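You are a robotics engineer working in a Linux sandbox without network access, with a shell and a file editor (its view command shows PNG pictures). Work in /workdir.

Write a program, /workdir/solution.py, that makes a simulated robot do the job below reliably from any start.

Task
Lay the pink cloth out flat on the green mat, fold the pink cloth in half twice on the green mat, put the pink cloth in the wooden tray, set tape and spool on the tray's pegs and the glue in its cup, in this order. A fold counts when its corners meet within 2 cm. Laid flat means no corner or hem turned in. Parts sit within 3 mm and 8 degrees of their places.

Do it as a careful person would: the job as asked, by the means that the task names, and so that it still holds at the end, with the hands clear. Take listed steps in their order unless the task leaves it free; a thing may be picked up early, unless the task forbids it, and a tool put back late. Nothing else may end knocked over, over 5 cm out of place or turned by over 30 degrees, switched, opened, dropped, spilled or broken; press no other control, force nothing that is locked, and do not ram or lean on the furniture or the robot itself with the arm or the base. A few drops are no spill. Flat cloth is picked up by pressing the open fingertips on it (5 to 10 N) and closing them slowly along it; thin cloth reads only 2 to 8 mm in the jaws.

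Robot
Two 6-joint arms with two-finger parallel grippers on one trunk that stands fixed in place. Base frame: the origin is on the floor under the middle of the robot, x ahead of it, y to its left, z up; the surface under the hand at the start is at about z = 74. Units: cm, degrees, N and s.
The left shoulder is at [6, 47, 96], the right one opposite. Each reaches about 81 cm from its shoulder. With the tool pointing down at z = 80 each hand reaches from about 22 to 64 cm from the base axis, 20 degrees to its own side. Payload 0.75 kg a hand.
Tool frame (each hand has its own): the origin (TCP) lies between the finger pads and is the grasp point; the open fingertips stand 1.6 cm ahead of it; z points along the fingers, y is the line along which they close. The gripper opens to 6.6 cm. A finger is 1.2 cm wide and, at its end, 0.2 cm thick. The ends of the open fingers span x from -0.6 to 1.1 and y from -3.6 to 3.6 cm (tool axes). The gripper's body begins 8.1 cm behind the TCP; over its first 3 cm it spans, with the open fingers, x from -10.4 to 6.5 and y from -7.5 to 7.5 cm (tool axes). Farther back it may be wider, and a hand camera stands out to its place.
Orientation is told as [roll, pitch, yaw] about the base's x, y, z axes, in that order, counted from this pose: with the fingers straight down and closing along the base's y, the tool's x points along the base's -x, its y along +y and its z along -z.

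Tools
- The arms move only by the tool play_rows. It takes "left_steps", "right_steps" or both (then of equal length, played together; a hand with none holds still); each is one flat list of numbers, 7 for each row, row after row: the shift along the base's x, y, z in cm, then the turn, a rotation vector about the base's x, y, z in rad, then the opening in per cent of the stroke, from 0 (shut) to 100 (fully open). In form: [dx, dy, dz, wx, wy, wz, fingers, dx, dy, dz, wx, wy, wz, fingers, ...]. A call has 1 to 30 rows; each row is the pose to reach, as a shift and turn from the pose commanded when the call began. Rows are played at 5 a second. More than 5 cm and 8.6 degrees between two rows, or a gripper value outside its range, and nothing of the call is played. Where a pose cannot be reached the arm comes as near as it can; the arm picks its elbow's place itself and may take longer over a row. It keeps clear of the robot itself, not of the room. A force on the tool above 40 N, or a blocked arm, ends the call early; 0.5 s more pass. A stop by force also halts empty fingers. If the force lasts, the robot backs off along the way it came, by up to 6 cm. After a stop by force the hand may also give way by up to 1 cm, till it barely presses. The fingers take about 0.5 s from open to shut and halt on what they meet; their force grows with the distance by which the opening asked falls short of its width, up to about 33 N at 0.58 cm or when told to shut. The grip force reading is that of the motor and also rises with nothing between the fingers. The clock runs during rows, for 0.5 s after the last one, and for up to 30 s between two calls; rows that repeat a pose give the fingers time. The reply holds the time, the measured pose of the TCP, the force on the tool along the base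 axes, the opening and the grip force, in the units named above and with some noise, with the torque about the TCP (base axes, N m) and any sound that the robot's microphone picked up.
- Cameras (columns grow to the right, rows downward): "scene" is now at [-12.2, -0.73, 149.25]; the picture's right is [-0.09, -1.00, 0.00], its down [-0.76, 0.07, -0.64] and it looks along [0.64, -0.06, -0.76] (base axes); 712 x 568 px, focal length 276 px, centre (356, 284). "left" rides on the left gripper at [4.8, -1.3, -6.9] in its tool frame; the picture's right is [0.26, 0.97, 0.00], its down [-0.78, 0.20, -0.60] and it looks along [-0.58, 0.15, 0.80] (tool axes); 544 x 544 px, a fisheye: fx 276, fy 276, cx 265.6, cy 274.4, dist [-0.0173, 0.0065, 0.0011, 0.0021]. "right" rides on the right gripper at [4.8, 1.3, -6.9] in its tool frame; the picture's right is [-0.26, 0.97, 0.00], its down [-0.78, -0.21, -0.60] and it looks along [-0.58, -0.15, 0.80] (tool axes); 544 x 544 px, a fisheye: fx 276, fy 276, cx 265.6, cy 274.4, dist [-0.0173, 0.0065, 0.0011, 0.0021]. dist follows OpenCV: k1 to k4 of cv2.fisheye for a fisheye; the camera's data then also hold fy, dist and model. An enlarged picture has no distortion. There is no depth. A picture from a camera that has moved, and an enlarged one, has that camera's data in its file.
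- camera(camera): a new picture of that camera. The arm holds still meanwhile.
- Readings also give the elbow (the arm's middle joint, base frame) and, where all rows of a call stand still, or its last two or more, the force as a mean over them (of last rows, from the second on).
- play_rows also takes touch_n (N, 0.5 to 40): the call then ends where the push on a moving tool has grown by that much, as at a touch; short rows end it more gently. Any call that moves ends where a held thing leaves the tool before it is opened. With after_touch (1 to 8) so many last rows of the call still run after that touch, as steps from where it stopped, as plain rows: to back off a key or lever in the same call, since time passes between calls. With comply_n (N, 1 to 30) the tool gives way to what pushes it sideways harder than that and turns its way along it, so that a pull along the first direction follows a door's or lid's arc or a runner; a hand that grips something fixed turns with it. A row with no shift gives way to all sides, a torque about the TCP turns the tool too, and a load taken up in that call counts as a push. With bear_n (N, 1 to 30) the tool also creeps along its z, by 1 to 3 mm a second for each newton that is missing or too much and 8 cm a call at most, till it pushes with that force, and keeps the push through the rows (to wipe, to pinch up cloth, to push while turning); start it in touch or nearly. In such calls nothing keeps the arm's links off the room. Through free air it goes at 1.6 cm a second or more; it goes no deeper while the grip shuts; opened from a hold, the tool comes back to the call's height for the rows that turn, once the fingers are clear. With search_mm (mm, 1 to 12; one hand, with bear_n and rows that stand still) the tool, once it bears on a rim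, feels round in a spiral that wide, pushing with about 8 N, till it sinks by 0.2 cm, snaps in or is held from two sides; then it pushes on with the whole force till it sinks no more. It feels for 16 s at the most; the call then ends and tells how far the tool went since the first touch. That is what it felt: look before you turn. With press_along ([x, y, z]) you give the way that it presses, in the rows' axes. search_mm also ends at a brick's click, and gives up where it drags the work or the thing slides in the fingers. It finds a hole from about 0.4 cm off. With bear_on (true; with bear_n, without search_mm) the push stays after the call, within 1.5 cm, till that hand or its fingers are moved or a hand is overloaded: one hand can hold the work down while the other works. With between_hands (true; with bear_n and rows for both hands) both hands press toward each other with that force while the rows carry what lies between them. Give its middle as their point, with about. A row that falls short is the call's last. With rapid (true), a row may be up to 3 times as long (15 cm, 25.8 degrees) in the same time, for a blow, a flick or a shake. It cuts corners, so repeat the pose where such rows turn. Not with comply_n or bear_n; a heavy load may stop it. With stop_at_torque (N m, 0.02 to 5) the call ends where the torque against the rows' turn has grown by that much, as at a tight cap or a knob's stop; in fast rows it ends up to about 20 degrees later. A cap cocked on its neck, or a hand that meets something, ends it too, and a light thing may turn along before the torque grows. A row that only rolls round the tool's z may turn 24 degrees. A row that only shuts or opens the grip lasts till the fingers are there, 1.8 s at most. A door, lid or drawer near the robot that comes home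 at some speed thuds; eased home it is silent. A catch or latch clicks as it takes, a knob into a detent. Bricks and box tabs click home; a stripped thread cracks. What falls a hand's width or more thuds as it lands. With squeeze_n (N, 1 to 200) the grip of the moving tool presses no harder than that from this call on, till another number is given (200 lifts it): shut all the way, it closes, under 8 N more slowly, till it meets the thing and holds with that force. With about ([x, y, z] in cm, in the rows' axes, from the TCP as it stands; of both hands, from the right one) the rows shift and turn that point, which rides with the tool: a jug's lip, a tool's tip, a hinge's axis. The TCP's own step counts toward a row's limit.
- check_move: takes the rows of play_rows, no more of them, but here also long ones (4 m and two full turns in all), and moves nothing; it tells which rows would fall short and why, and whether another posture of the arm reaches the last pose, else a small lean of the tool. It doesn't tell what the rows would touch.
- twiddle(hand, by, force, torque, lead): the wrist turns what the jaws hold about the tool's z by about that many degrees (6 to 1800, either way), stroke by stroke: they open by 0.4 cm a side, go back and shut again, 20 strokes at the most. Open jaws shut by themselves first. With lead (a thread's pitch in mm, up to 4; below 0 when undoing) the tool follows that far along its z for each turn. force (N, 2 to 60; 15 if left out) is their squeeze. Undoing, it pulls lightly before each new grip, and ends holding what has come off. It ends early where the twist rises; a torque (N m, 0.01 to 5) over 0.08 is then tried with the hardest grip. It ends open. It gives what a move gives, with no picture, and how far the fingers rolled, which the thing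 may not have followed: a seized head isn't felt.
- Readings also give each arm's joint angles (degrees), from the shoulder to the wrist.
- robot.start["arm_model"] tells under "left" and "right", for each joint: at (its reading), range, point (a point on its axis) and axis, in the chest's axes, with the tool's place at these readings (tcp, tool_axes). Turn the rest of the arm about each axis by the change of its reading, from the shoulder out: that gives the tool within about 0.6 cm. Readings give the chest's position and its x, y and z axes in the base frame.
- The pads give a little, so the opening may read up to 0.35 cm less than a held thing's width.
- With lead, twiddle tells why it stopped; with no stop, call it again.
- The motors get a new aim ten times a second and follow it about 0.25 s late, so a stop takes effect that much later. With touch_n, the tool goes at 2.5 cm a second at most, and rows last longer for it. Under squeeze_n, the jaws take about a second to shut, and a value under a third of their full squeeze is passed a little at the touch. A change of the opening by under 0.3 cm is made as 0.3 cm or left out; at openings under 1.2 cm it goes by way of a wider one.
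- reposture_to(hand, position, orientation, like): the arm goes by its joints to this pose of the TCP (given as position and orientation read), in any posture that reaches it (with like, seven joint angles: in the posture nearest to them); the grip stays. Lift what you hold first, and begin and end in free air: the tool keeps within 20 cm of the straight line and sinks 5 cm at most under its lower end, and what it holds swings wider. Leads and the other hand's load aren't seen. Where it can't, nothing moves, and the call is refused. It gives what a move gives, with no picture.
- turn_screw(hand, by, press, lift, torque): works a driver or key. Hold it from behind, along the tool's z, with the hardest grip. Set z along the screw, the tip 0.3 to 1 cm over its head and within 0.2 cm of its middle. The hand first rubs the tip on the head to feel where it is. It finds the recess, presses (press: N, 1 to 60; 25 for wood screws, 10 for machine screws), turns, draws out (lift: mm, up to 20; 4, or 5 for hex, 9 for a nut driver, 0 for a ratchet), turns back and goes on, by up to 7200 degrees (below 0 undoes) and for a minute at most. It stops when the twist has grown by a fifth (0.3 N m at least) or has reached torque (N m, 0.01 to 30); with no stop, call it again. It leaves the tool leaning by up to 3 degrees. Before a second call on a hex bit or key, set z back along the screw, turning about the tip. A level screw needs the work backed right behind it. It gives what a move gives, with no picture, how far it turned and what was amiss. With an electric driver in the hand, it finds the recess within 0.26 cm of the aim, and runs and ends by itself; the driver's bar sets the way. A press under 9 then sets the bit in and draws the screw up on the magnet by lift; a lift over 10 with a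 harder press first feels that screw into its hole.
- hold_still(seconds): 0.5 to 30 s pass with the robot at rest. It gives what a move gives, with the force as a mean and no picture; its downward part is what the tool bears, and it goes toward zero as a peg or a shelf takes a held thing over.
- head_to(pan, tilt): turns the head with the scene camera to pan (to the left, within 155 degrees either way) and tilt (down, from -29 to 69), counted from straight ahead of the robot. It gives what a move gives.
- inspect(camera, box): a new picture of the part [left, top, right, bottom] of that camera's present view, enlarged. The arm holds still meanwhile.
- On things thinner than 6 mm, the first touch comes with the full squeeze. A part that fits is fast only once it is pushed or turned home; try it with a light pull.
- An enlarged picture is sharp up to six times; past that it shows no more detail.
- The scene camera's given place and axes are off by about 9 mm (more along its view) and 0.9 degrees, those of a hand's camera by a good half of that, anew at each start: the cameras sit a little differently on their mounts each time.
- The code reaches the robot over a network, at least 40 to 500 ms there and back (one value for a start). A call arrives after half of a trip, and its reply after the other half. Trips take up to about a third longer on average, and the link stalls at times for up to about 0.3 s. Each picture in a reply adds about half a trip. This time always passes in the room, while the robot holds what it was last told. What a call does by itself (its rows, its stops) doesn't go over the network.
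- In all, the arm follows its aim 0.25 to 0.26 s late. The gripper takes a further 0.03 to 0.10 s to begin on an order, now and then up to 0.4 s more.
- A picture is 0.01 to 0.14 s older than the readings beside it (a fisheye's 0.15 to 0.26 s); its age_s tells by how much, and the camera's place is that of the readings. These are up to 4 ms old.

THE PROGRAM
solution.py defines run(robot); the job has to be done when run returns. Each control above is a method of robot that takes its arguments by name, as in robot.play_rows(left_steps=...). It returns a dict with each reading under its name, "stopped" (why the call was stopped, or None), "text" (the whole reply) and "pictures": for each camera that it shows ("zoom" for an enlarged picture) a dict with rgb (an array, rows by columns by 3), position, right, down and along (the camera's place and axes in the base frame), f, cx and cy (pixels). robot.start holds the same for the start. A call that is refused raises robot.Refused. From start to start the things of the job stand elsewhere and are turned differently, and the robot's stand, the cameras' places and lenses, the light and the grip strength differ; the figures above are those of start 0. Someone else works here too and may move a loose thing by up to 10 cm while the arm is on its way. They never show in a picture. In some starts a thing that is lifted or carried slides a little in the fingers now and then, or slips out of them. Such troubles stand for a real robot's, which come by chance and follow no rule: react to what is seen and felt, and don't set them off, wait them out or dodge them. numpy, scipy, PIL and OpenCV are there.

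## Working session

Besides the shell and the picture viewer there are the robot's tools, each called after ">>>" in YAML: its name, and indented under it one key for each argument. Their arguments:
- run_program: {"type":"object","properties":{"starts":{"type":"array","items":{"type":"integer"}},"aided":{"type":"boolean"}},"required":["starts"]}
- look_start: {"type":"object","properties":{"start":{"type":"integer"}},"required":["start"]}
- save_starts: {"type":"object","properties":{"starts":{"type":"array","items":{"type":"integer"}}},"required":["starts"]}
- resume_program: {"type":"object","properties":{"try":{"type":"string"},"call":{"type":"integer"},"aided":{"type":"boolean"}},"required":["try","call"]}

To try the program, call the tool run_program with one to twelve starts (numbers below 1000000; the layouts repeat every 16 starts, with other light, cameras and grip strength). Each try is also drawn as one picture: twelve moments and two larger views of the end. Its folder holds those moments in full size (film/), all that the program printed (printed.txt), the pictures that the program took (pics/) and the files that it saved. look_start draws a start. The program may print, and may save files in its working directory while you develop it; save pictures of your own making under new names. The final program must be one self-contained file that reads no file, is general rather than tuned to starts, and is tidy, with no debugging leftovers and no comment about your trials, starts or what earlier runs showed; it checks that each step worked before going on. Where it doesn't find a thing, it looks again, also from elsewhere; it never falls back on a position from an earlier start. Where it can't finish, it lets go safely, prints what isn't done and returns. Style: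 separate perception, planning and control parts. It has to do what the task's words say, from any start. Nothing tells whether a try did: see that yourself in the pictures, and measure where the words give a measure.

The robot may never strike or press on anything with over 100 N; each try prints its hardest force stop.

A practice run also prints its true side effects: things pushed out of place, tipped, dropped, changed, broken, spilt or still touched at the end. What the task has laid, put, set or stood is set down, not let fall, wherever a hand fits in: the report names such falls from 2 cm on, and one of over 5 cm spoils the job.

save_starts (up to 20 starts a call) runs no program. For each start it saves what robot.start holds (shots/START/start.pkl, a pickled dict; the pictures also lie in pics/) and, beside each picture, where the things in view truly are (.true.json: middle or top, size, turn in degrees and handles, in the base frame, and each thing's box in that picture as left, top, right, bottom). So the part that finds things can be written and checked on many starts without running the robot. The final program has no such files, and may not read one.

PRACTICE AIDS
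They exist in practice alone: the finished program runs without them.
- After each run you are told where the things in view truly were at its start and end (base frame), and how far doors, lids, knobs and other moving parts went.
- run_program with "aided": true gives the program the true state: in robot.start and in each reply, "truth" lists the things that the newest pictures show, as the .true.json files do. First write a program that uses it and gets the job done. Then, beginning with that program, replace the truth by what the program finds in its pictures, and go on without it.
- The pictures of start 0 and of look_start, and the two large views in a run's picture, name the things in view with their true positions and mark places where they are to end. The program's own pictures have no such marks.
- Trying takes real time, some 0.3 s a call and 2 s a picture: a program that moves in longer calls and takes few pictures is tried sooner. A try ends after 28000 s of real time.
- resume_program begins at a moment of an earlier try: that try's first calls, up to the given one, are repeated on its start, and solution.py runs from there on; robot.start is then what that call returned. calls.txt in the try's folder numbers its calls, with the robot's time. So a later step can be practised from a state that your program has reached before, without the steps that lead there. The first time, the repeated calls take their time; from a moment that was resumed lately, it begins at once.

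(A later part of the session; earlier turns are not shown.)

View /tmp/all.png

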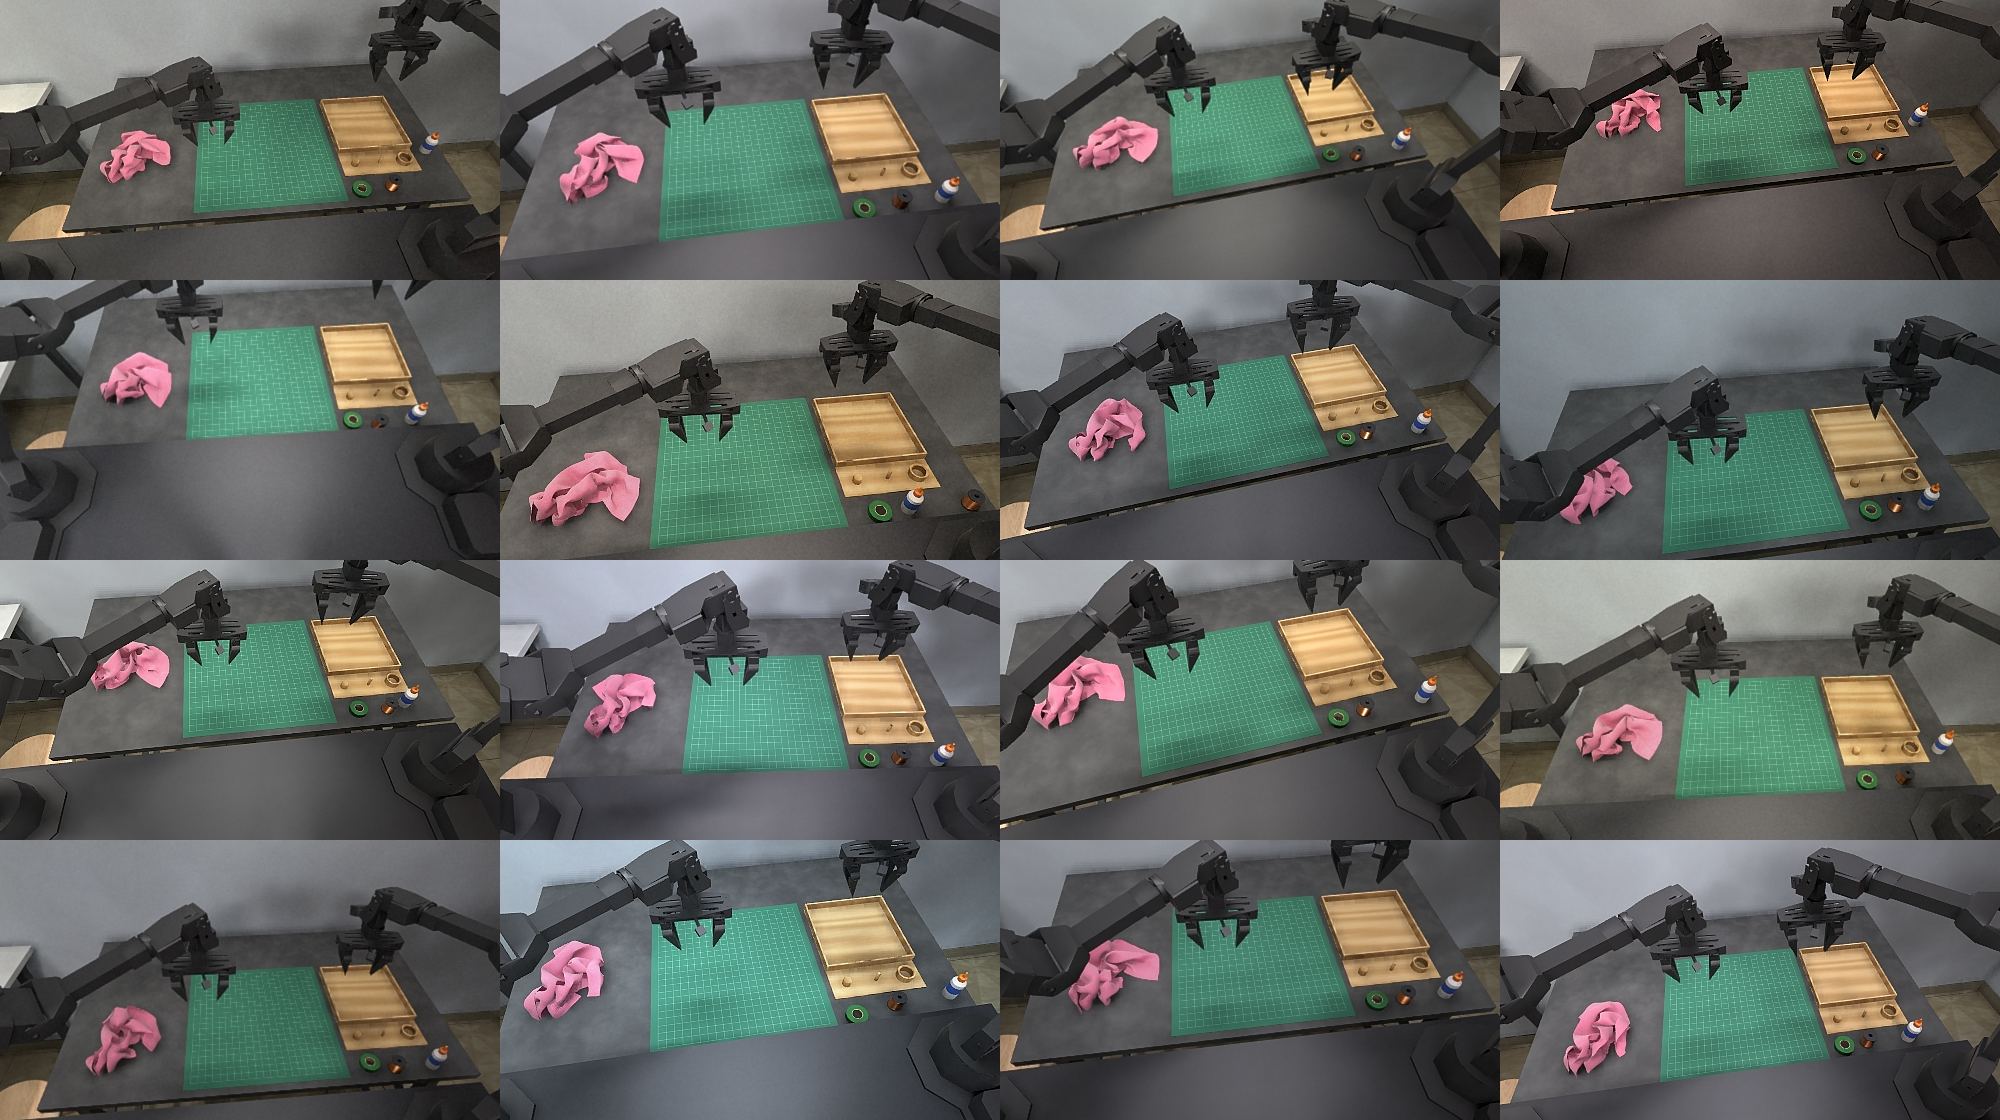

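```bash
mkdir -p /workdir/dev && cd /workdir && cat > dev/lib0.py <<'EOF'
import time, math, pickle
import numpy as np, cv2
from scipy.spatial.transform import Rotation as Rot
R0=np.diag([-1.,1,-1])
def ori2R(o): return Rot.from_euler('xyz',o,degrees=True).as_matrix()@R0
SH={'left':np.array([6,47,96.]),'right':np.array([6,-47,96.])}
def toolR(h,p,tilt=0,spin=None,yaw=None):
    d=np.asarray(p)[:2]-SH[h][:2]; az=math.atan2(d[1],d[0])
    s=math.radians(spin) if spin is not None else math.radians(yaw or 0)-az
    return Rot.from_euler('ZYZ',[az,-math.radians(tilt),s]).as_matrix()@R0
class B:
    def __init__(s,robot):
        s.r=robot; s.last=robot.start
        s.p={h:np.array(s.last[h+'_position'],float) for h in SH}
        s.R={h:ori2R(s.last[h+'_orientation']) for h in SH}
        s.g={h:min(100,s.last[h+'_width']/6.6*100) for h in SH}
    def show(s,tag=''):
        l=s.last
        print(tag,'t',l.get('t'),l.get('stopped'),*[ (h[0],np.round(s.p[h],1).tolist(),l[h+'_position'],l[h+'_orientation'],l[h+'_wrist_force'],l[h+'_width']) for h in SH],flush=True)
    def move(s,step=3.,rot=7.,n=None,hold=0,**kw):
        tg={h:kw.pop(h) for h in list(SH) if h in kw}
        N=1
        D={}
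        for h,(p,R,g) in tg.items():
            p=s.p[h] if p is None else np.asarray(p,float); R=s.R[h] if R is None else R; g=s.g[h] if g is None else g
            w=Rot.from_matrix(R@s.R[h].T).as_rotvec()
            D[h]=(s.p[h].copy(),s.R[h].copy(),s.g[h],p-s.p[h],w,g-s.g[h])
            N=max(N,math.ceil(np.linalg.norm(p-s.p[h])/step),math.ceil(math.degrees(np.linalg.norm(w))/rot))
        if n: N=max(N,n)
        us=[(i+1)/N for i in range(N)]+[1.]*hold
        u0=0
        while us:
            ch,us=us[:30],us[30:]
            a={}
            for h,(p0,Ra,g0,dp,w,dg) in D.items():
                a[h+'_steps']=[float(x) for u in ch for x in [*(dp*(u-u0)),*(w*(u-u0)),min(100,max(0,g0+dg*u))]]
            s.last=s.r.play_rows(**a,**kw)
            u0=ch[-1]
            for h,(p0,Ra,g0,dp,w,dg) in D.items():
                s.p[h]=p0+dp*u0; s.R[h]=Rot.from_rotvec(w*u0).as_matrix()@Ra; s.g[h]=g0+dg*u0
            if s.last.get('stopped'): 
                print(s.last['text'])
                for h in D: s.p[h]=np.array(s.last[h+'_position'],float)
                break
        return s.last
def proj(c,P):
    d=np.asarray(P,float)-c['position']
    x,y,z=d@c['right'],d@c['down'],d@c['along']
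    return c['cx']+c['f']*x/z,c['cy']+c['f']*y/z
def zoom(robot,c,P,r):
    u,v=proj(c,P); k=c['f']*r/((np.asarray(P)-c['position'])@c['along'])
    return robot.inspect(camera='scene',box=[int(u-k),int(v-k),int(u+k),int(v+k)])
EOF
cat > dev/e1.py <<'EOF'
def run(robot):
    b=B(robot); T=time.time()
    c=robot.start['pictures']['scene']
    tr=robot.start['truth']; print(tr)
    cl=[t for t in tr if t['name']=='pink cloth'][0]
    r=zoom(robot,c,cl['centre'],16); print(r['text']); print({k:v for k,v in r['pictures']['zoom'].items() if k!='rgb'},r['pictures']['zoom']['rgb'].shape, time.time()-T)
    r=zoom(robot,c,[36,-50,75],20)
    p=np.array(cl['centre']); p[2]=92
    r=b.move(left=(p,toolR('left',p,0,spin=0),100)); print(r['text'],r.keys(),r['pictures'].keys(),time.time()-T)
    r=robot.camera(camera='left'); print(r['text'])
    r=robot.inspect(camera='left',box=[140,60,400,320]); print({k:v for k,v in r['pictures']['zoom'].items() if k!='rgb'},r['pictures']['zoom']['rgb'].shape, time.time()-T)
    p[2]=77.5
    b.move(left=(p,None,100),step=2); b.show('down')
    b.move(left=(None,None,0),n=4,hold=2); b.show('closed'); print(time.time()-T)
    p=np.array([42,8,122.])
    b.move(left=([48,30,105],None,0)); b.show('up')
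    b.move(left=(p,toolR('left',p,45,spin=0),0),hold=5); b.show('up'); print(time.time()-T)
    r=robot.camera(camera='scene'); print(r['truth'])
    r=zoom(robot,c,[42,8,105],28)
    r=robot.camera(camera='left')
    p=np.array([30,-25,105.])
    b.move(right=(p,Rot.from_euler('ZY',[70,-60],degrees=True).as_matrix()@R0,100)); b.show('r')
    r=robot.camera(camera='right')
    print(time.time()-T)
EOF
cat dev/lib0.py dev/e1.py > solution.py
```

```text
(no output)
```

>>> run_program:
  starts: [0]
  aided: true

```text
start 0: the program ran to its end; ended at 23 s after 14 calls; force stops 0; side effects: kit cloth is still touched; picture: runs/002_start0/film.png
truly, at the start (base frame, cm): pink cloth middle [48.3, 33.6, 76.1], its own corners [[37.5, 38.9, 75.9], [41.9, 29.7, 75.0], [42.6, 21.3, 76.7], [56.2, 37.4, 74.1]], 23% lying open; green mat top [49.0, -10.0, 74.2], turned -90.0 degrees; wooden tray top [56.0, -47.0, 74.5], turned -90.0 degrees; narrow green tape roll middle [29.1, -37.7, 74.8], turned 178.0 degrees; copper wire spool middle [29.8, -47.5, 76.0], turned -67.0 degrees; small white glue bottle middle [42.5, -64.5, 78.7], turned -23.0 degrees; wooden tray middle [51.5, -47.0, 75.7], turned -90.0 degrees
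truly, at the end (base frame, cm): pink cloth middle [43.0, 6.2, 113.7], its own corners [[36.4, 14.7, 109.3], [38.6, 6.5, 108.7], [42.4, 3.3, 102.2], [49.4, 2.1, 101.6]], 15% lying open; green mat top [49.0, -10.0, 74.2], turned -90.0 degrees; wooden tray top [56.0, -47.0, 74.5], turned -90.0 degrees; narrow green tape roll middle [29.1, -37.7, 74.8], turned 178.0 degrees; copper wire spool middle [29.8, -47.5, 76.0], turned -67.0 degrees; small white glue bottle middle [42.5, -64.5, 78.7], turned -23.0 degrees; wooden tray middle [51.5, -47.0, 75.7], turned -90.0 degrees
bout the tool's z of", 'chest position', 'chest axes', 'head pan, tilt', 'truth', 'pictures']) dict_keys([]) 5.603837966918945
taken
{'position': array([43.09, 34.1 , 99.39]), 'right': array([ 0.0473,  0.9987, -0.0174]), 'down': array([ 0.8087, -0.0281,  0.5875]), 'along': array([ 0.5864, -0.0418, -0.809 ]), 'f': 402.6, 'cx': 260.4, 'cy': 461.1, 'age_s': 0.2} (544, 544, 3) 8.26451849937439
down t 7.3 None ('l', [48.3, 33.6, 77.5], [48.17, 33.67, 78.36], [-1.1, -0.3, -17.5], [2.5, -1.2, 3.4], 6.61) ('r', [43.4, -40.2, 106.0], [43.43, -40.22, 106.03], [-0.2, 0.8, 0.0], [0.6, 0.9, 1.7], 6.61)
closed t 11.3 None ('l', [48.3, 33.6, 77.5], [48.03, 33.61, 78.13], [-1.1, -0.1, -17.4], [-0.4, 0.4, 3.0], 0.23) ('r', [43.4, -40.2, 106.0], [43.43, -40.23, 106.03], [-0.2, 0.8, 0.0], [0.5, 0.7, -0.4], 6.61)
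28.361807823181152
up t 14.1 None ('l', [48.0, 30.0, 105.0], [48.03, 29.97, 104.5], [-1.0, 1.4, -17.4], [-1.6, 1.5, -3.9], 0.23) ('r', [43.4, -40.2, 106.0], [43.43, -40.23, 106.02], [-0.2, 0.8, 0.0], [1.0, 0.0, -0.1], 6.61)
up t 18.0 None ('l', [42.0, 8.0, 122.0], [42.44, 7.8, 122.11], [-1.2, -44.7, -47.0], [3.6, -3.1, 4.4], 0.23) ('r', [43.4, -40.2, 106.0], [43.43, -40.23, 106.02], [-0.1, 0.8, 0.0], [0.9, -0.3, 0.7], 6.61)
57.452083587646484
[{'name': 'pink cloth', 'centre': [43.0, 6.1, 113.8], 'corners': [[42.9, -4.0, 108.4], [52.6, 6.3, 108.0], [36.6, 14.9, 109.4], [33.9, 11.0, 113.1]], 'top_z': 124.2, 'own_corners': [[36.6, 14.9, 109.4], [38.6, 6.5, 108.8], [42.9, 3.3, 102.3], [49.2, 1.5, 101.7]], 'lies_open': 0.15}, {'name': 'green mat', 'top': [49.0, -10.0, 74.2], 'size': [46.0, 46.0], 'yaw': -90.0}, {'name': 'wooden tray', 'top': [56.0, -47.0, 74.5], 'size': [24.0, 24.0], 'yaw': -90.0}, {'name': 'narrow green tape roll', 'centre': [29.1, -37.7, 74.8], 'size': [5.4, 5.4, 1.6], 'yaw': 178.0, 'tilt': 0, 'foot_top_z': [74.0, 75.6]}, {'name': 'copper wire spool', 'centre': [29.8, -47.5, 76.0], 'size': [3.8, 3.8, 4.0], 'yaw': -67.0, 'tilt': 0, 'foot_top_z': [74.0, 78.0]}, {'name': 'small white glue bottle', 'centre': [42.5, -64.5, 78.7], 'size': [3.4, 3.4, 9.4], 'yaw': -23.0, 'tilt': 0, 'foot_top_z': [74.0, 83.4]}, {'name': 'wooden tray', 'centre': [51.5, -47.0, 75.7], 'size': [25.0, 34.0, 3.5], 'yaw': -90.0, 'tilt': 0, 'foot_top_z': [74.0, 77.5]}]
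r t 22.7 None ('l', [42.0, 8.0, 122.0], [42.46, 7.8, 122.01], [-1.2, -44.6, -47.0], [1.7, -1.3, 2.9], 0.23) ('r', [30.0, -25.0, 105.0], [30.28, -25.1, 105.26], [0.7, -60.4, 69.2], [3.0, 1.7, 1.5], 6.61)
79.47353291511536
```

```bash
cd /workdir; ls
```

```text
dev
pics
runs
shots
solution.py
start0
```

```bash
cd /workdir; ls -R runs | head -60; cat runs/002_start0/calls.txt; head -c 5000 runs/002_start0/printed.txt
```

```text
runs:
002_start0

runs/002_start0:
calls.txt
film
film.png
pics
printed.txt
solution.py

runs/002_start0/film:
00_0s.png
01_0s.png
02_7s.png
03_7s.png
04_7s.png
05_14s.png
06_14s.png
07_18s.png
08_18s.png
09_18s.png
10_23s.png
11_23s.png

runs/002_start0/pics:
000_left.json
000_left.png
000_right.json
000_right.png
000_scene.json
000_scene.png
001_zoom.json
001_zoom.png
002_zoom.json
002_zoom.png
004_left.json
004_left.png
005_zoom.json
005_zoom.png
012_scene.json
012_scene.png
013_zoom.json
013_zoom.png
014_left.json
014_left.png
016_right.json
016_right.png
1 0.2 s inspect
2 0.7 s inspect
3 4.0 s play_rows
4 4.3 s camera
5 4.8 s inspect
6 7.3 s play_rows
7 11.3 s play_rows
8 14.1 s play_rows
9 18.0 s play_rows
10 18.2 s camera
11 18.7 s inspect
12 19.1 s camera
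13 22.7 s play_rows
14 23.0 s camera
[{'name': 'pink cloth', 'centre': [48.3, 33.6, 76.1], 'corners': [[42.6, 21.3, 76.7], [57.4, 28.1, 74.2], [57.8, 38.6, 76.4], [37.5, 38.9, 75.9]], 'top_z': 80.7, 'own_corners': [[37.5, 38.9, 75.9], [41.9, 29.7, 75.0], [42.6, 21.3, 76.7], [56.2, 37.4, 74.1]], 'lies_open': 0.23}, {'name': 'green mat', 'top': [49.0, -10.0, 74.2], 'size': [46.0, 46.0], 'yaw': -90.0}, {'name': 'wooden tray', 'top': [56.0, -47.0, 74.5], 'size': [24.0, 24.0], 'yaw': -90.0}, {'name': 'narrow green tape roll', 'centre': [29.1, -37.7, 74.8], 'size': [5.4, 5.4, 1.6], 'yaw': 178.0, 'tilt': 0, 'foot_top_z': [74.0, 75.6]}, {'name': 'copper wire spool', 'centre': [29.8, -47.5, 76.0], 'size': [3.8, 3.8, 4.0], 'yaw': -67.0, 'tilt': 0, 'foot_top_z': [74.0, 78.0]}, {'name': 'small white glue bottle', 'centre': [42.5, -64.5, 78.7], 'size': [3.4, 3.4, 9.4], 'yaw': -23.0, 'tilt': 0, 'foot_top_z': [74.0, 83.4]}, {'name': 'wooden tray', 'centre': [51.5, -47.0, 75.7], 'size': [25.0, 34.0, 3.5], 'yaw': -90.0, 'tilt': 0, 'foot_top_z': [74.0, 77.5]}]
5.98 times; it has an f, cx and cy of its own
{'position': array([-12.2 ,  -0.73, 149.25]), 'right': array([-0.086 , -0.9963,  0.    ]), 'down': array([-0.7621,  0.0658, -0.6441]), 'along': array([ 0.6417, -0.0554, -0.7649]), 'f': 1647.7, 'cx': 1058.5, 'cy': 227.2, 'age_s': 0.046} (568, 712, 3) 0.9980659484863281
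t: 4.0
left_position: [47.92, 33.81, 92.39]
left_orientation: [-1.0, 0.3, -17.4]
left_wrist_force: [-3.5, 1.3, 1.1]
left_ft_torque: [0.11, 0.21, 0.0]
left_width: 6.61
left_gripper_force: 0.0
left_joint angles: [17.0, 19.8, 0.0, 89.5, 1.0, 71.2, -0.8]
left_elbow: [21.09, 42.42, 122.2]
right_position: [43.43, -40.22, 106.04]
right_orientation: [-0.2, 0.8, 0.0]
right_wrist_force: [0.3, -0.4, 0.9]
right_ft_torque: [-0.07, 0.03, 0.01]
right_width: 6.61
right_gripper_force: 0.0
right_joint angles: [10.3, 4.6, 0.0, 84.3, 0.0, 92.0, 10.2]
right_elbow: [14.2, -45.49, 125.4]
left joints allow a turn about the tool's z of: [170.0, -170.0]
chest position: [0.0, 0.01, 96.0]
chest axes: [[1.0, 0.0, 0.0], [0.0, 1.0, 0.0], [0.0, 0.0, 1.0]]
head pan, tilt: [-4.9, 49.9] dict_keys(['stopped', 'text', 't', 'left_position', 'left_orientation', 'left_wrist_force', 'left_ft_torque', 'left_width', 'left_gripper_force', 'left_joint angles', 'left_elbow', 'right_position', 'right_orientation', 'right_wrist_force', 'right_ft_torque', 'right_width', 'right_gripper_force', 'right_joint angles', 'right_elbow', "left joints allow a turn about the tool's z of", 'chest position', 'chest axes', 'head pan, tilt', 'truth', 'pictures']) dict_keys([]) 5.603837966918945
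taken
{'position': array([43.09, 34.1 , 99.39]), 'right': array([ 0.0473,  0.9987, -0.0174]), 'down': array([ 0.8087, -0.0281,  0.5875]), 'along': array([ 0.5864, -0.0418, -0.809 ]), 'f': 402.6, 'cx': 260.4, 'cy': 461.1, 'age_s': 0.2} (544, 544, 3) 8.26451849937439
down t 7.3 None ('l', [48.3, 33.6, 77.5], [48.17, 33.67, 78.36], [-1.1, -0.3, -17.5], [2.5, -1.2, 3.4], 6.61) ('r', [43.4, -40.2, 106.0], [43.43, -40.22, 106.03], [-0.2, 0.8, 0.0], [0.6, 0.9, 1.7], 6.61)
closed t 11.3 None ('l', [48.3, 33.6, 77.5], [48.03, 33.61, 78.13], [-1.1, -0.1, -17.4], [-0.4, 0.4, 3.0], 0.23) ('r', [43.4, -40.2, 106.0], [43.43, -40.23, 106.03], [-0.2, 0.8, 0.0], [0.5, 0.7, -0.4], 6.61)
28.361807823181152
up t 14.1 None ('l', [48.0, 30.0, 105.0], [48.03, 29.97, 104.5], [-1.0, 1.4, -17.4], [-1.6, 1.5, -3.9], 0.23) ('r', [43.4, -40.2, 106.0], [43.43, -40.23, 106.02], [-0.2, 0.8, 0.0], [1.0, 0.0, -0.1], 6.61)
up t 18.0 None ('l', [42.0, 8.0, 122.0], [42.44, 7.8, 122.11], [-1.2, -44.7, -47.0], [3.6, -3.1, 4.4], 0.23) ('r', [43.4, -40.2, 106.0], [43.43, -40.23, 106.02], [-0.1, 0.8, 0.0], [0.9, -0.3, 0.7], 6.61)
57.452083587646484
[{'name': 'pink cloth', 'centre': [43.0, 6.1, 113.8], 'corners': [[42.9, -4.0, 108.4], [52.6, 6.3, 108.0], [36.6, 14.9, 109.4], [33.9, 11.0, 113.1]], 'top_z': 124.2, 'own_corners': [[36.6, 14.9, 109.4], [38.6, 6.5, 108.8], [42.9, 3.3, 102.3], [49.2, 1.5, 101.7]], 'lies_open': 0.15}, {'name': 'green mat', 'top': [49.0, -10.0, 74.2], 'size': [46.0, 46.0], 'yaw': -90.0}, {'name': 'wooden tray', 'top': [56.0, -47.0, 74.5], 'size': [24.0, 24.0], 'yaw': -90.0}, {'name': 'narrow green tape roll', 'centre': [29.1, -37.7, 74.8], 'size': [5.4, 5.4, 1.6], 'yaw': 178.0, 'tilt': 0, 'foot_top_z': [74.0, 75.6]}, {'name': 'copper wire spool', 'centre': [29.8, -47.5, 76.0], 'size': [3.8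, 3.8, 4.0], 'yaw': -67.0, 'tilt': 0, 'foot_top_z': [74.0, 78.0]}, {'name': 'small white glue bottle', 'centre': [42.5, -64.5, 78.7], 'size': [3.4, 3.4, 9.4], 'yaw': -23.0, 'tilt': 0, 'foot_top_z': [74.0, 83.4]}, {'name': 'wooden tray', 'centre': [51.5, -47.0, 75.7], 'size': [25.0, 34.0, 3.5], 'yaw': -90.0, 'tilt': 0, 'foot_top_z': [74.0, 77.5]}]
r t 22.7 None ('l', [42.0, 8.0, 122.0], [42.46, 7.8, 122.01], [-1.2, -44.6, -47.0], [1.7, -1.3, 2.9], 0.23) ('r', [30.0, -25.0, 105.0], [30.28, -25.1, 105.26], [0.7, -60.4, 69.2], [3.0, 1.7, 1.5], 6.61)
79.47353291511536
```

View /workdir/runs/002_start0/film.png

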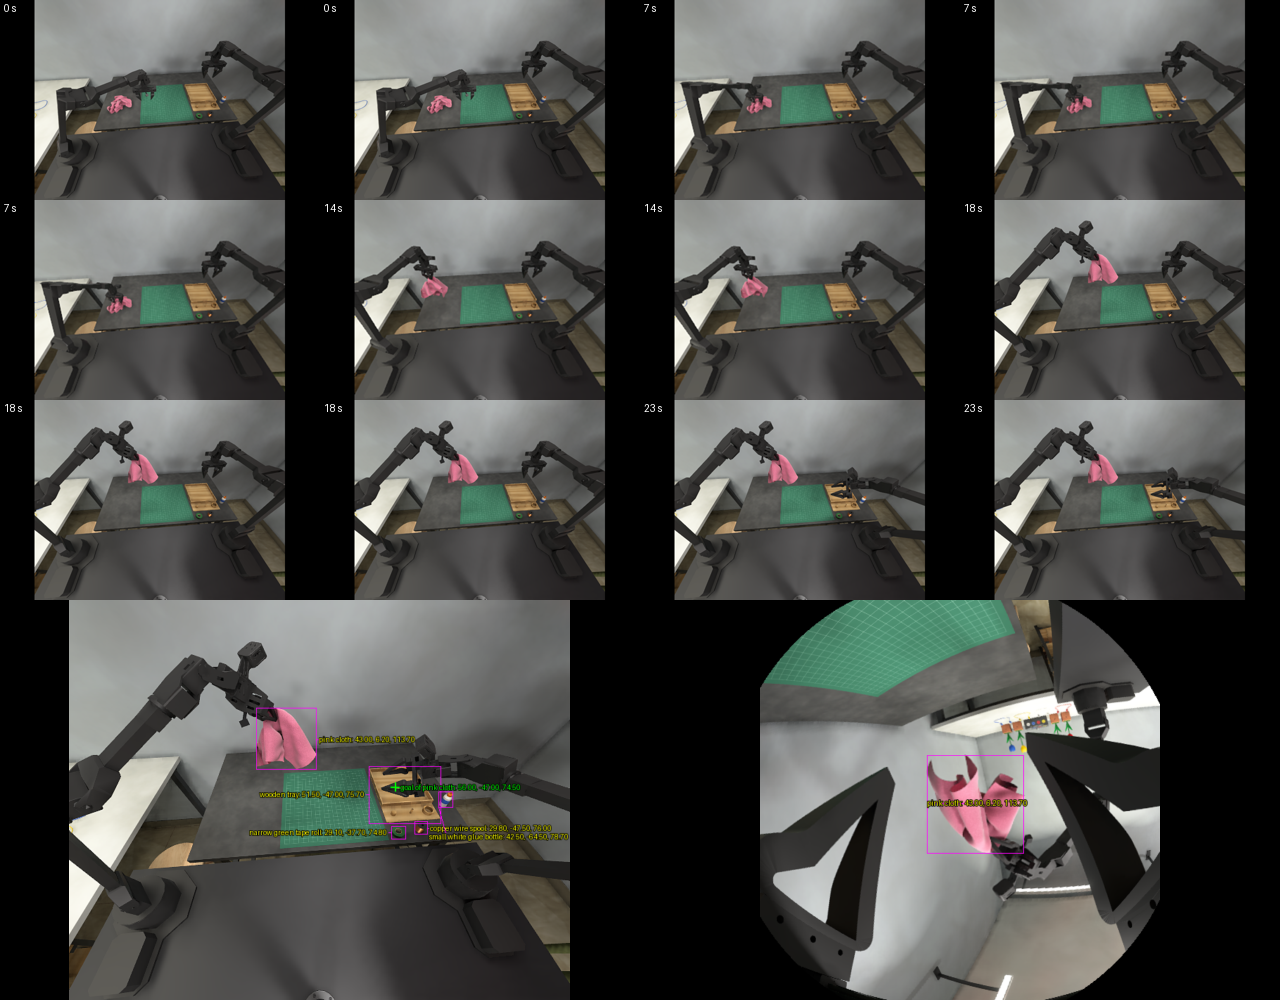

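```bash
cd /workdir; cat > dev/mont.py <<'EOF'
import sys
from PIL import Image, ImageDraw
def mont(files,out,cols=3,w=None):
    ims=[Image.open(f).convert('RGB') for f in files]
    if w: ims=[i.resize((w,int(i.height*w/i.width)),Image.LANCZOS) for i in ims]
    W=max(i.width for i in ims);H=max(i.height for i in ims)
    M=Image.new('RGB',(W*min(cols,len(ims)),H*((len(ims)+cols-1)//cols)))
    for k,(i,f) in enumerate(zip(ims,files)):
        ImageDraw.Draw(i).text((3,3),'/'.join(f.split('/')[-3:]).replace('pics/',''),fill=(255,255,0))
        M.paste(i,((k%cols)*W,(k//cols)*H))
    M.save(out)
if __name__=='__main__':
    mont(sys.argv[4:],sys.argv[1],int(sys.argv[2]),int(sys.argv[3]) or None)
EOF
cd runs/002_start0/pics; python3 /workdir/dev/mont.py /tmp/m.png 3 0 001_zoom.png 002_zoom.png 013_zoom.png 004_left.png 005_zoom.png 014_left.png
```

```text
(no output)
```

View /tmp/m.png

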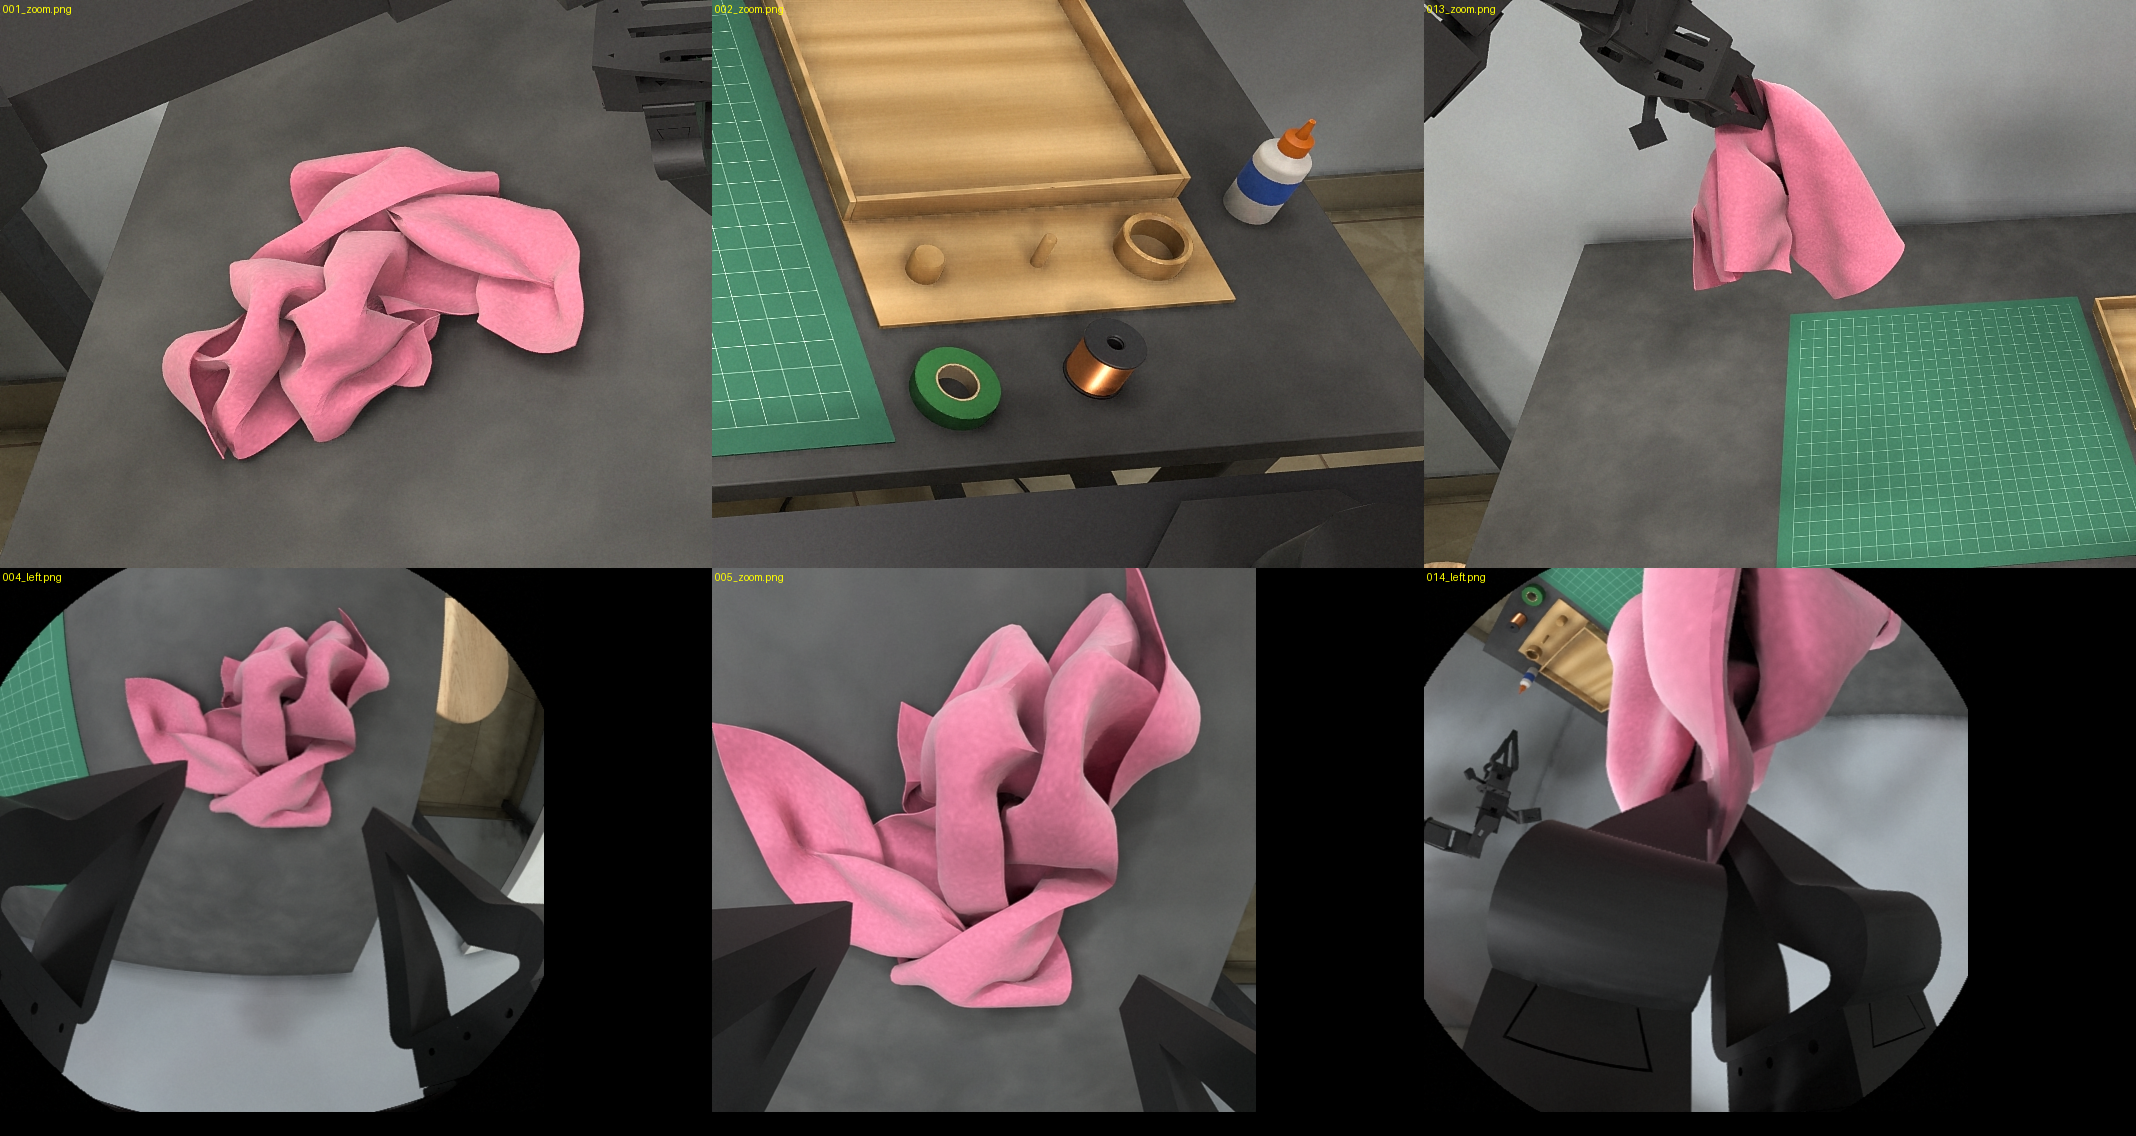

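```bash
cd /workdir && which gcc g++ cc clang tcc; cat > dev/lib0.py <<'EOF'
import time, math, pickle
import numpy as np, cv2
from scipy.spatial.transform import Rotation as Rot
R0=np.diag([-1.,1,-1])
def ori2R(o): return Rot.from_euler('xyz',o,degrees=True).as_matrix()@R0
SH={'left':np.array([6,47,96.]),'right':np.array([6,-47,96.])}
def azim(h,p):
    d=np.asarray(p)[:2]-SH[h][:2]; return math.degrees(math.atan2(d[1],d[0]))
def toolR(h,p,tilt=0,spin=None,yaw=None):
    az=azim(h,p)
    s=spin if spin is not None else (yaw or 0)-az
    return Rot.from_euler('ZYZ',[az,-tilt,s],degrees=True).as_matrix()@R0
def mintilt(h,p,lim=57.5):
    r=np.linalg.norm(np.asarray(p)[:2]-SH[h][:2])
    for t in range(0,91):
        a=math.radians(t)
        if math.hypot(r-20*math.sin(a),p[2]+20*math.cos(a)-96)<lim: return t
    return 90
def autoR(h,p,t0=0,**k): return toolR(h,p,max(t0,mintilt(h,p)),**k)
def wrap(a,m=360): return (a+m/2)%m-m/2
class B:
    def __init__(s,robot):
        s.r=robot; s.last=robot.start
        s.g={h:(100 if s.last[h+'_width']>6 else 0 if s.last[h+'_width']<1 else s.last[h+'_width']/6.6*100) for h in SH}
        s.T=time.time()
    def p(s,h): return np.array(s.last[h+'_position'],float)
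    def R(s,h): return ori2R(s.last[h+'_orientation'])
    def show(s,tag=''):
        l=s.last
        print(tag,'t',l.get('t'),'rt %.0f'%(time.time()-s.T),l.get('stopped'),*[ (h[0],l[h+'_position'],l[h+'_orientation'],l[h+'_wrist_force'],l[h+'_width']) for h in SH],flush=True)
    def extra(s):
        t=[x for x in s.last['text'].split('\n') if not x.startswith(('left','right','chest','head','t:'))]
        if t: print('   TEXT',t)
    def path(s,paths,step=3.,rot=7.5,n=1,hold=0,**kw):
        # paths: hand -> list of (p,R,g)
        cur={h:(s.p(h),s.R(h),s.g[h]) for h in paths}
        rows={h:[] for h in paths}
        for k in range(len(next(iter(paths.values())))):
            N=n; D={}
            for h in paths:
                p,R,g=paths[h][k]; p0,Ra,g0=cur[h]
                p=p0 if p is None else np.asarray(p,float); R=Ra if R is None else R; g=g0 if g is None else g
                w=Rot.from_matrix(R@Ra.T).as_rotvec()
                D[h]=(p0,Ra,g0,p-p0,w,g-g0); cur[h]=(p,R,g)
                N=max(N,math.ceil(np.linalg.norm(p-p0)/step),math.ceil(math.degrees(np.linalg.norm(w))/rot))
            for h,(p0,Ra,g0,dp,w,dg) in D.items():
                for i in range(N):
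                    u=(i+1)/N; rows[h].append((p0+dp*u,Rot.from_rotvec(w*u).as_matrix()@Ra,g0+dg*u))
        for h in rows: rows[h]+=[rows[h][-1]]*hold
        ref={h:(s.p(h),s.R(h)) for h in paths}
        M=len(next(iter(rows.values())))
        for i0 in range(0,M,30):
            a={}
            for h in rows:
                ch=rows[h][i0:i0+30]
                a[h+'_steps']=[float(x) for p,R,g in ch for x in [*(p-ref[h][0]),*Rot.from_matrix(R@ref[h][1].T).as_rotvec(),min(100,max(0,g))]]
                ref[h]=ch[-1][:2]; s.g[h]=ch[-1][2]
            s.last=s.r.play_rows(**a,**kw); s.extra()
            if s.last.get('stopped'): break
        return s.last
    def move(s,**kw):
        return s.path({h:[kw.pop(h)] for h in list(SH) if h in kw},**kw)
    def pinch(s,h,p,spin,g=55,z=74.2,f=7):
        q=np.array([p[0],p[1],z+1.6+1.0]); R=autoR(h,q,spin=spin)
        s.path({h:[(q+[0,0,7],R,g),(q,R,g)]}); s.show('above')
        s.move(**{h:(q,R,g)})
        rows=[0,0,0,0,0,0,g]*5
        for gg in (g*2/3,g/3,0): rows+=[0,0,0,0,0,0,gg]
        s.last=s.r.play_rows(**{h+'_steps':rows},bear_n=f,press_along=[0,0,-1]); s.g[h]=0; s.extra(); s.show('pinched')
def proj(c,P):
    d=np.asarray(P,float)-c['position']
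    x,y,z=d@c['right'],d@c['down'],d@c['along']
    return c['cx']+c['f']*x/z,c['cy']+c['f']*y/z
def zoom(robot,c,P,r):
    u,v=proj(c,P); k=c['f']*r/((np.asarray(P)-c['position'])@c['along'])
    return robot.inspect(camera='scene',box=[max(0,int(u-k)),max(0,int(v-k)),min(712,int(u+k)),min(568,int(v+k))])
def thing(r,n): 
    x=[t for t in r['truth'] if t['name']==n]
    return x[0] if x else None
EOF
cat > dev/e2.py <<'EOF'
def run(robot):
    b=B(robot)
    c=robot.start['pictures']['scene']
    cl=thing(robot.start,'pink cloth')
    p=np.array(cl['centre']); p[2]=77.5
    R=autoR('left',p,spin=0)
    b.path({'left':[(p+[0,0,14],R,100),(p,R,100)]},step=4)
    b.move(left=(None,None,0))
    q=np.array([40,-8,108.]); e=np.array([40,16,78.])
    b.path({'left':[(p+[0,0,26],autoR('left',p+[0,0,26],spin=0),0),(q,autoR('left',q,spin=0),0)]},step=4,hold=3); b.show('hang')
    r=zoom(robot,c,[40,-8,92],24); print(thing(r,'pink cloth'))
    q[2]=98
    b.path({'left':[(q,autoR('left',q,spin=0),0),(e,autoR('left',e,spin=0),0)]},step=3); b.show('laid')
    b.move(left=(None,None,70))
    e=np.array([36,28,98.]); b.path({'left':[(b.p('left')+[0,0,8],None,70),(e,autoR('left',e,spin=0),100)]},step=4)
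    r=zoom(robot,c,[42,0,75],24); cl=thing(r,'pink cloth'); print(cl)
    oc=np.array(cl['own_corners']); k=np.argmin(oc[:,1]); A=oc[k]; d=np.array(cl['centre'])[:2]-A[:2]; d/=np.linalg.norm(d)
    g=A[:2]+2.5*d
    spin=wrap(math.degrees(math.atan2(d[1],d[0]))-azim('right',g),180); print('corner',k,A,spin)
    b.pinch('right',g,spin)
    robot.camera(camera='right')
    q=np.array([40,-10,121.])
    b.path({'right':[(b.p('right')+[0,0,10],None,0),(q,autoR('right',q,spin=0),0)]},step=4,hold=5); b.show('hang2')
    r=zoom(robot,c,[40,-10,98],28); print(thing(r,'pink cloth'))
    b.move(right=(q,autoR('right',q,spin=80),0),hold=5)
    r=zoom(robot,c,[40,-10,98],28); print(thing(r,'pink cloth'))
    q=np.array([48,5,121.]); q2=np.array([48,5,112.]); e=np.array([32,-28,78.])
    b.path({'right':[(q,autoR('right',q,spin=0),0),(q2,autoR('right',q2,spin=0),0),(e,autoR('right',e,t0=30,spin=0),0)]},step=3,hold=2); b.show('laid2')
    r=zoom(robot,c,[42,-8,75],26); print(thing(r,'pink cloth'))
    b.show('end')
EOF
cat dev/lib0.py dev/e2.py > solution.py
```

```text
which: no gcc in (/usr/local/sbin:/usr/local/bin:/usr/sbin:/usr/bin:/sbin:/bin)
which: no g++ in (/usr/local/sbin:/usr/local/bin:/usr/sbin:/usr/bin:/sbin:/bin)
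which: no cc in (/usr/local/sbin:/usr/local/bin:/usr/sbin:/usr/bin:/sbin:/bin)
which: no clang in (/usr/local/sbin:/usr/local/bin:/usr/sbin:/usr/bin:/sbin:/bin)
which: no tcc in (/usr/local/sbin:/usr/local/bin:/usr/sbin:/usr/bin:/sbin:/bin)
```

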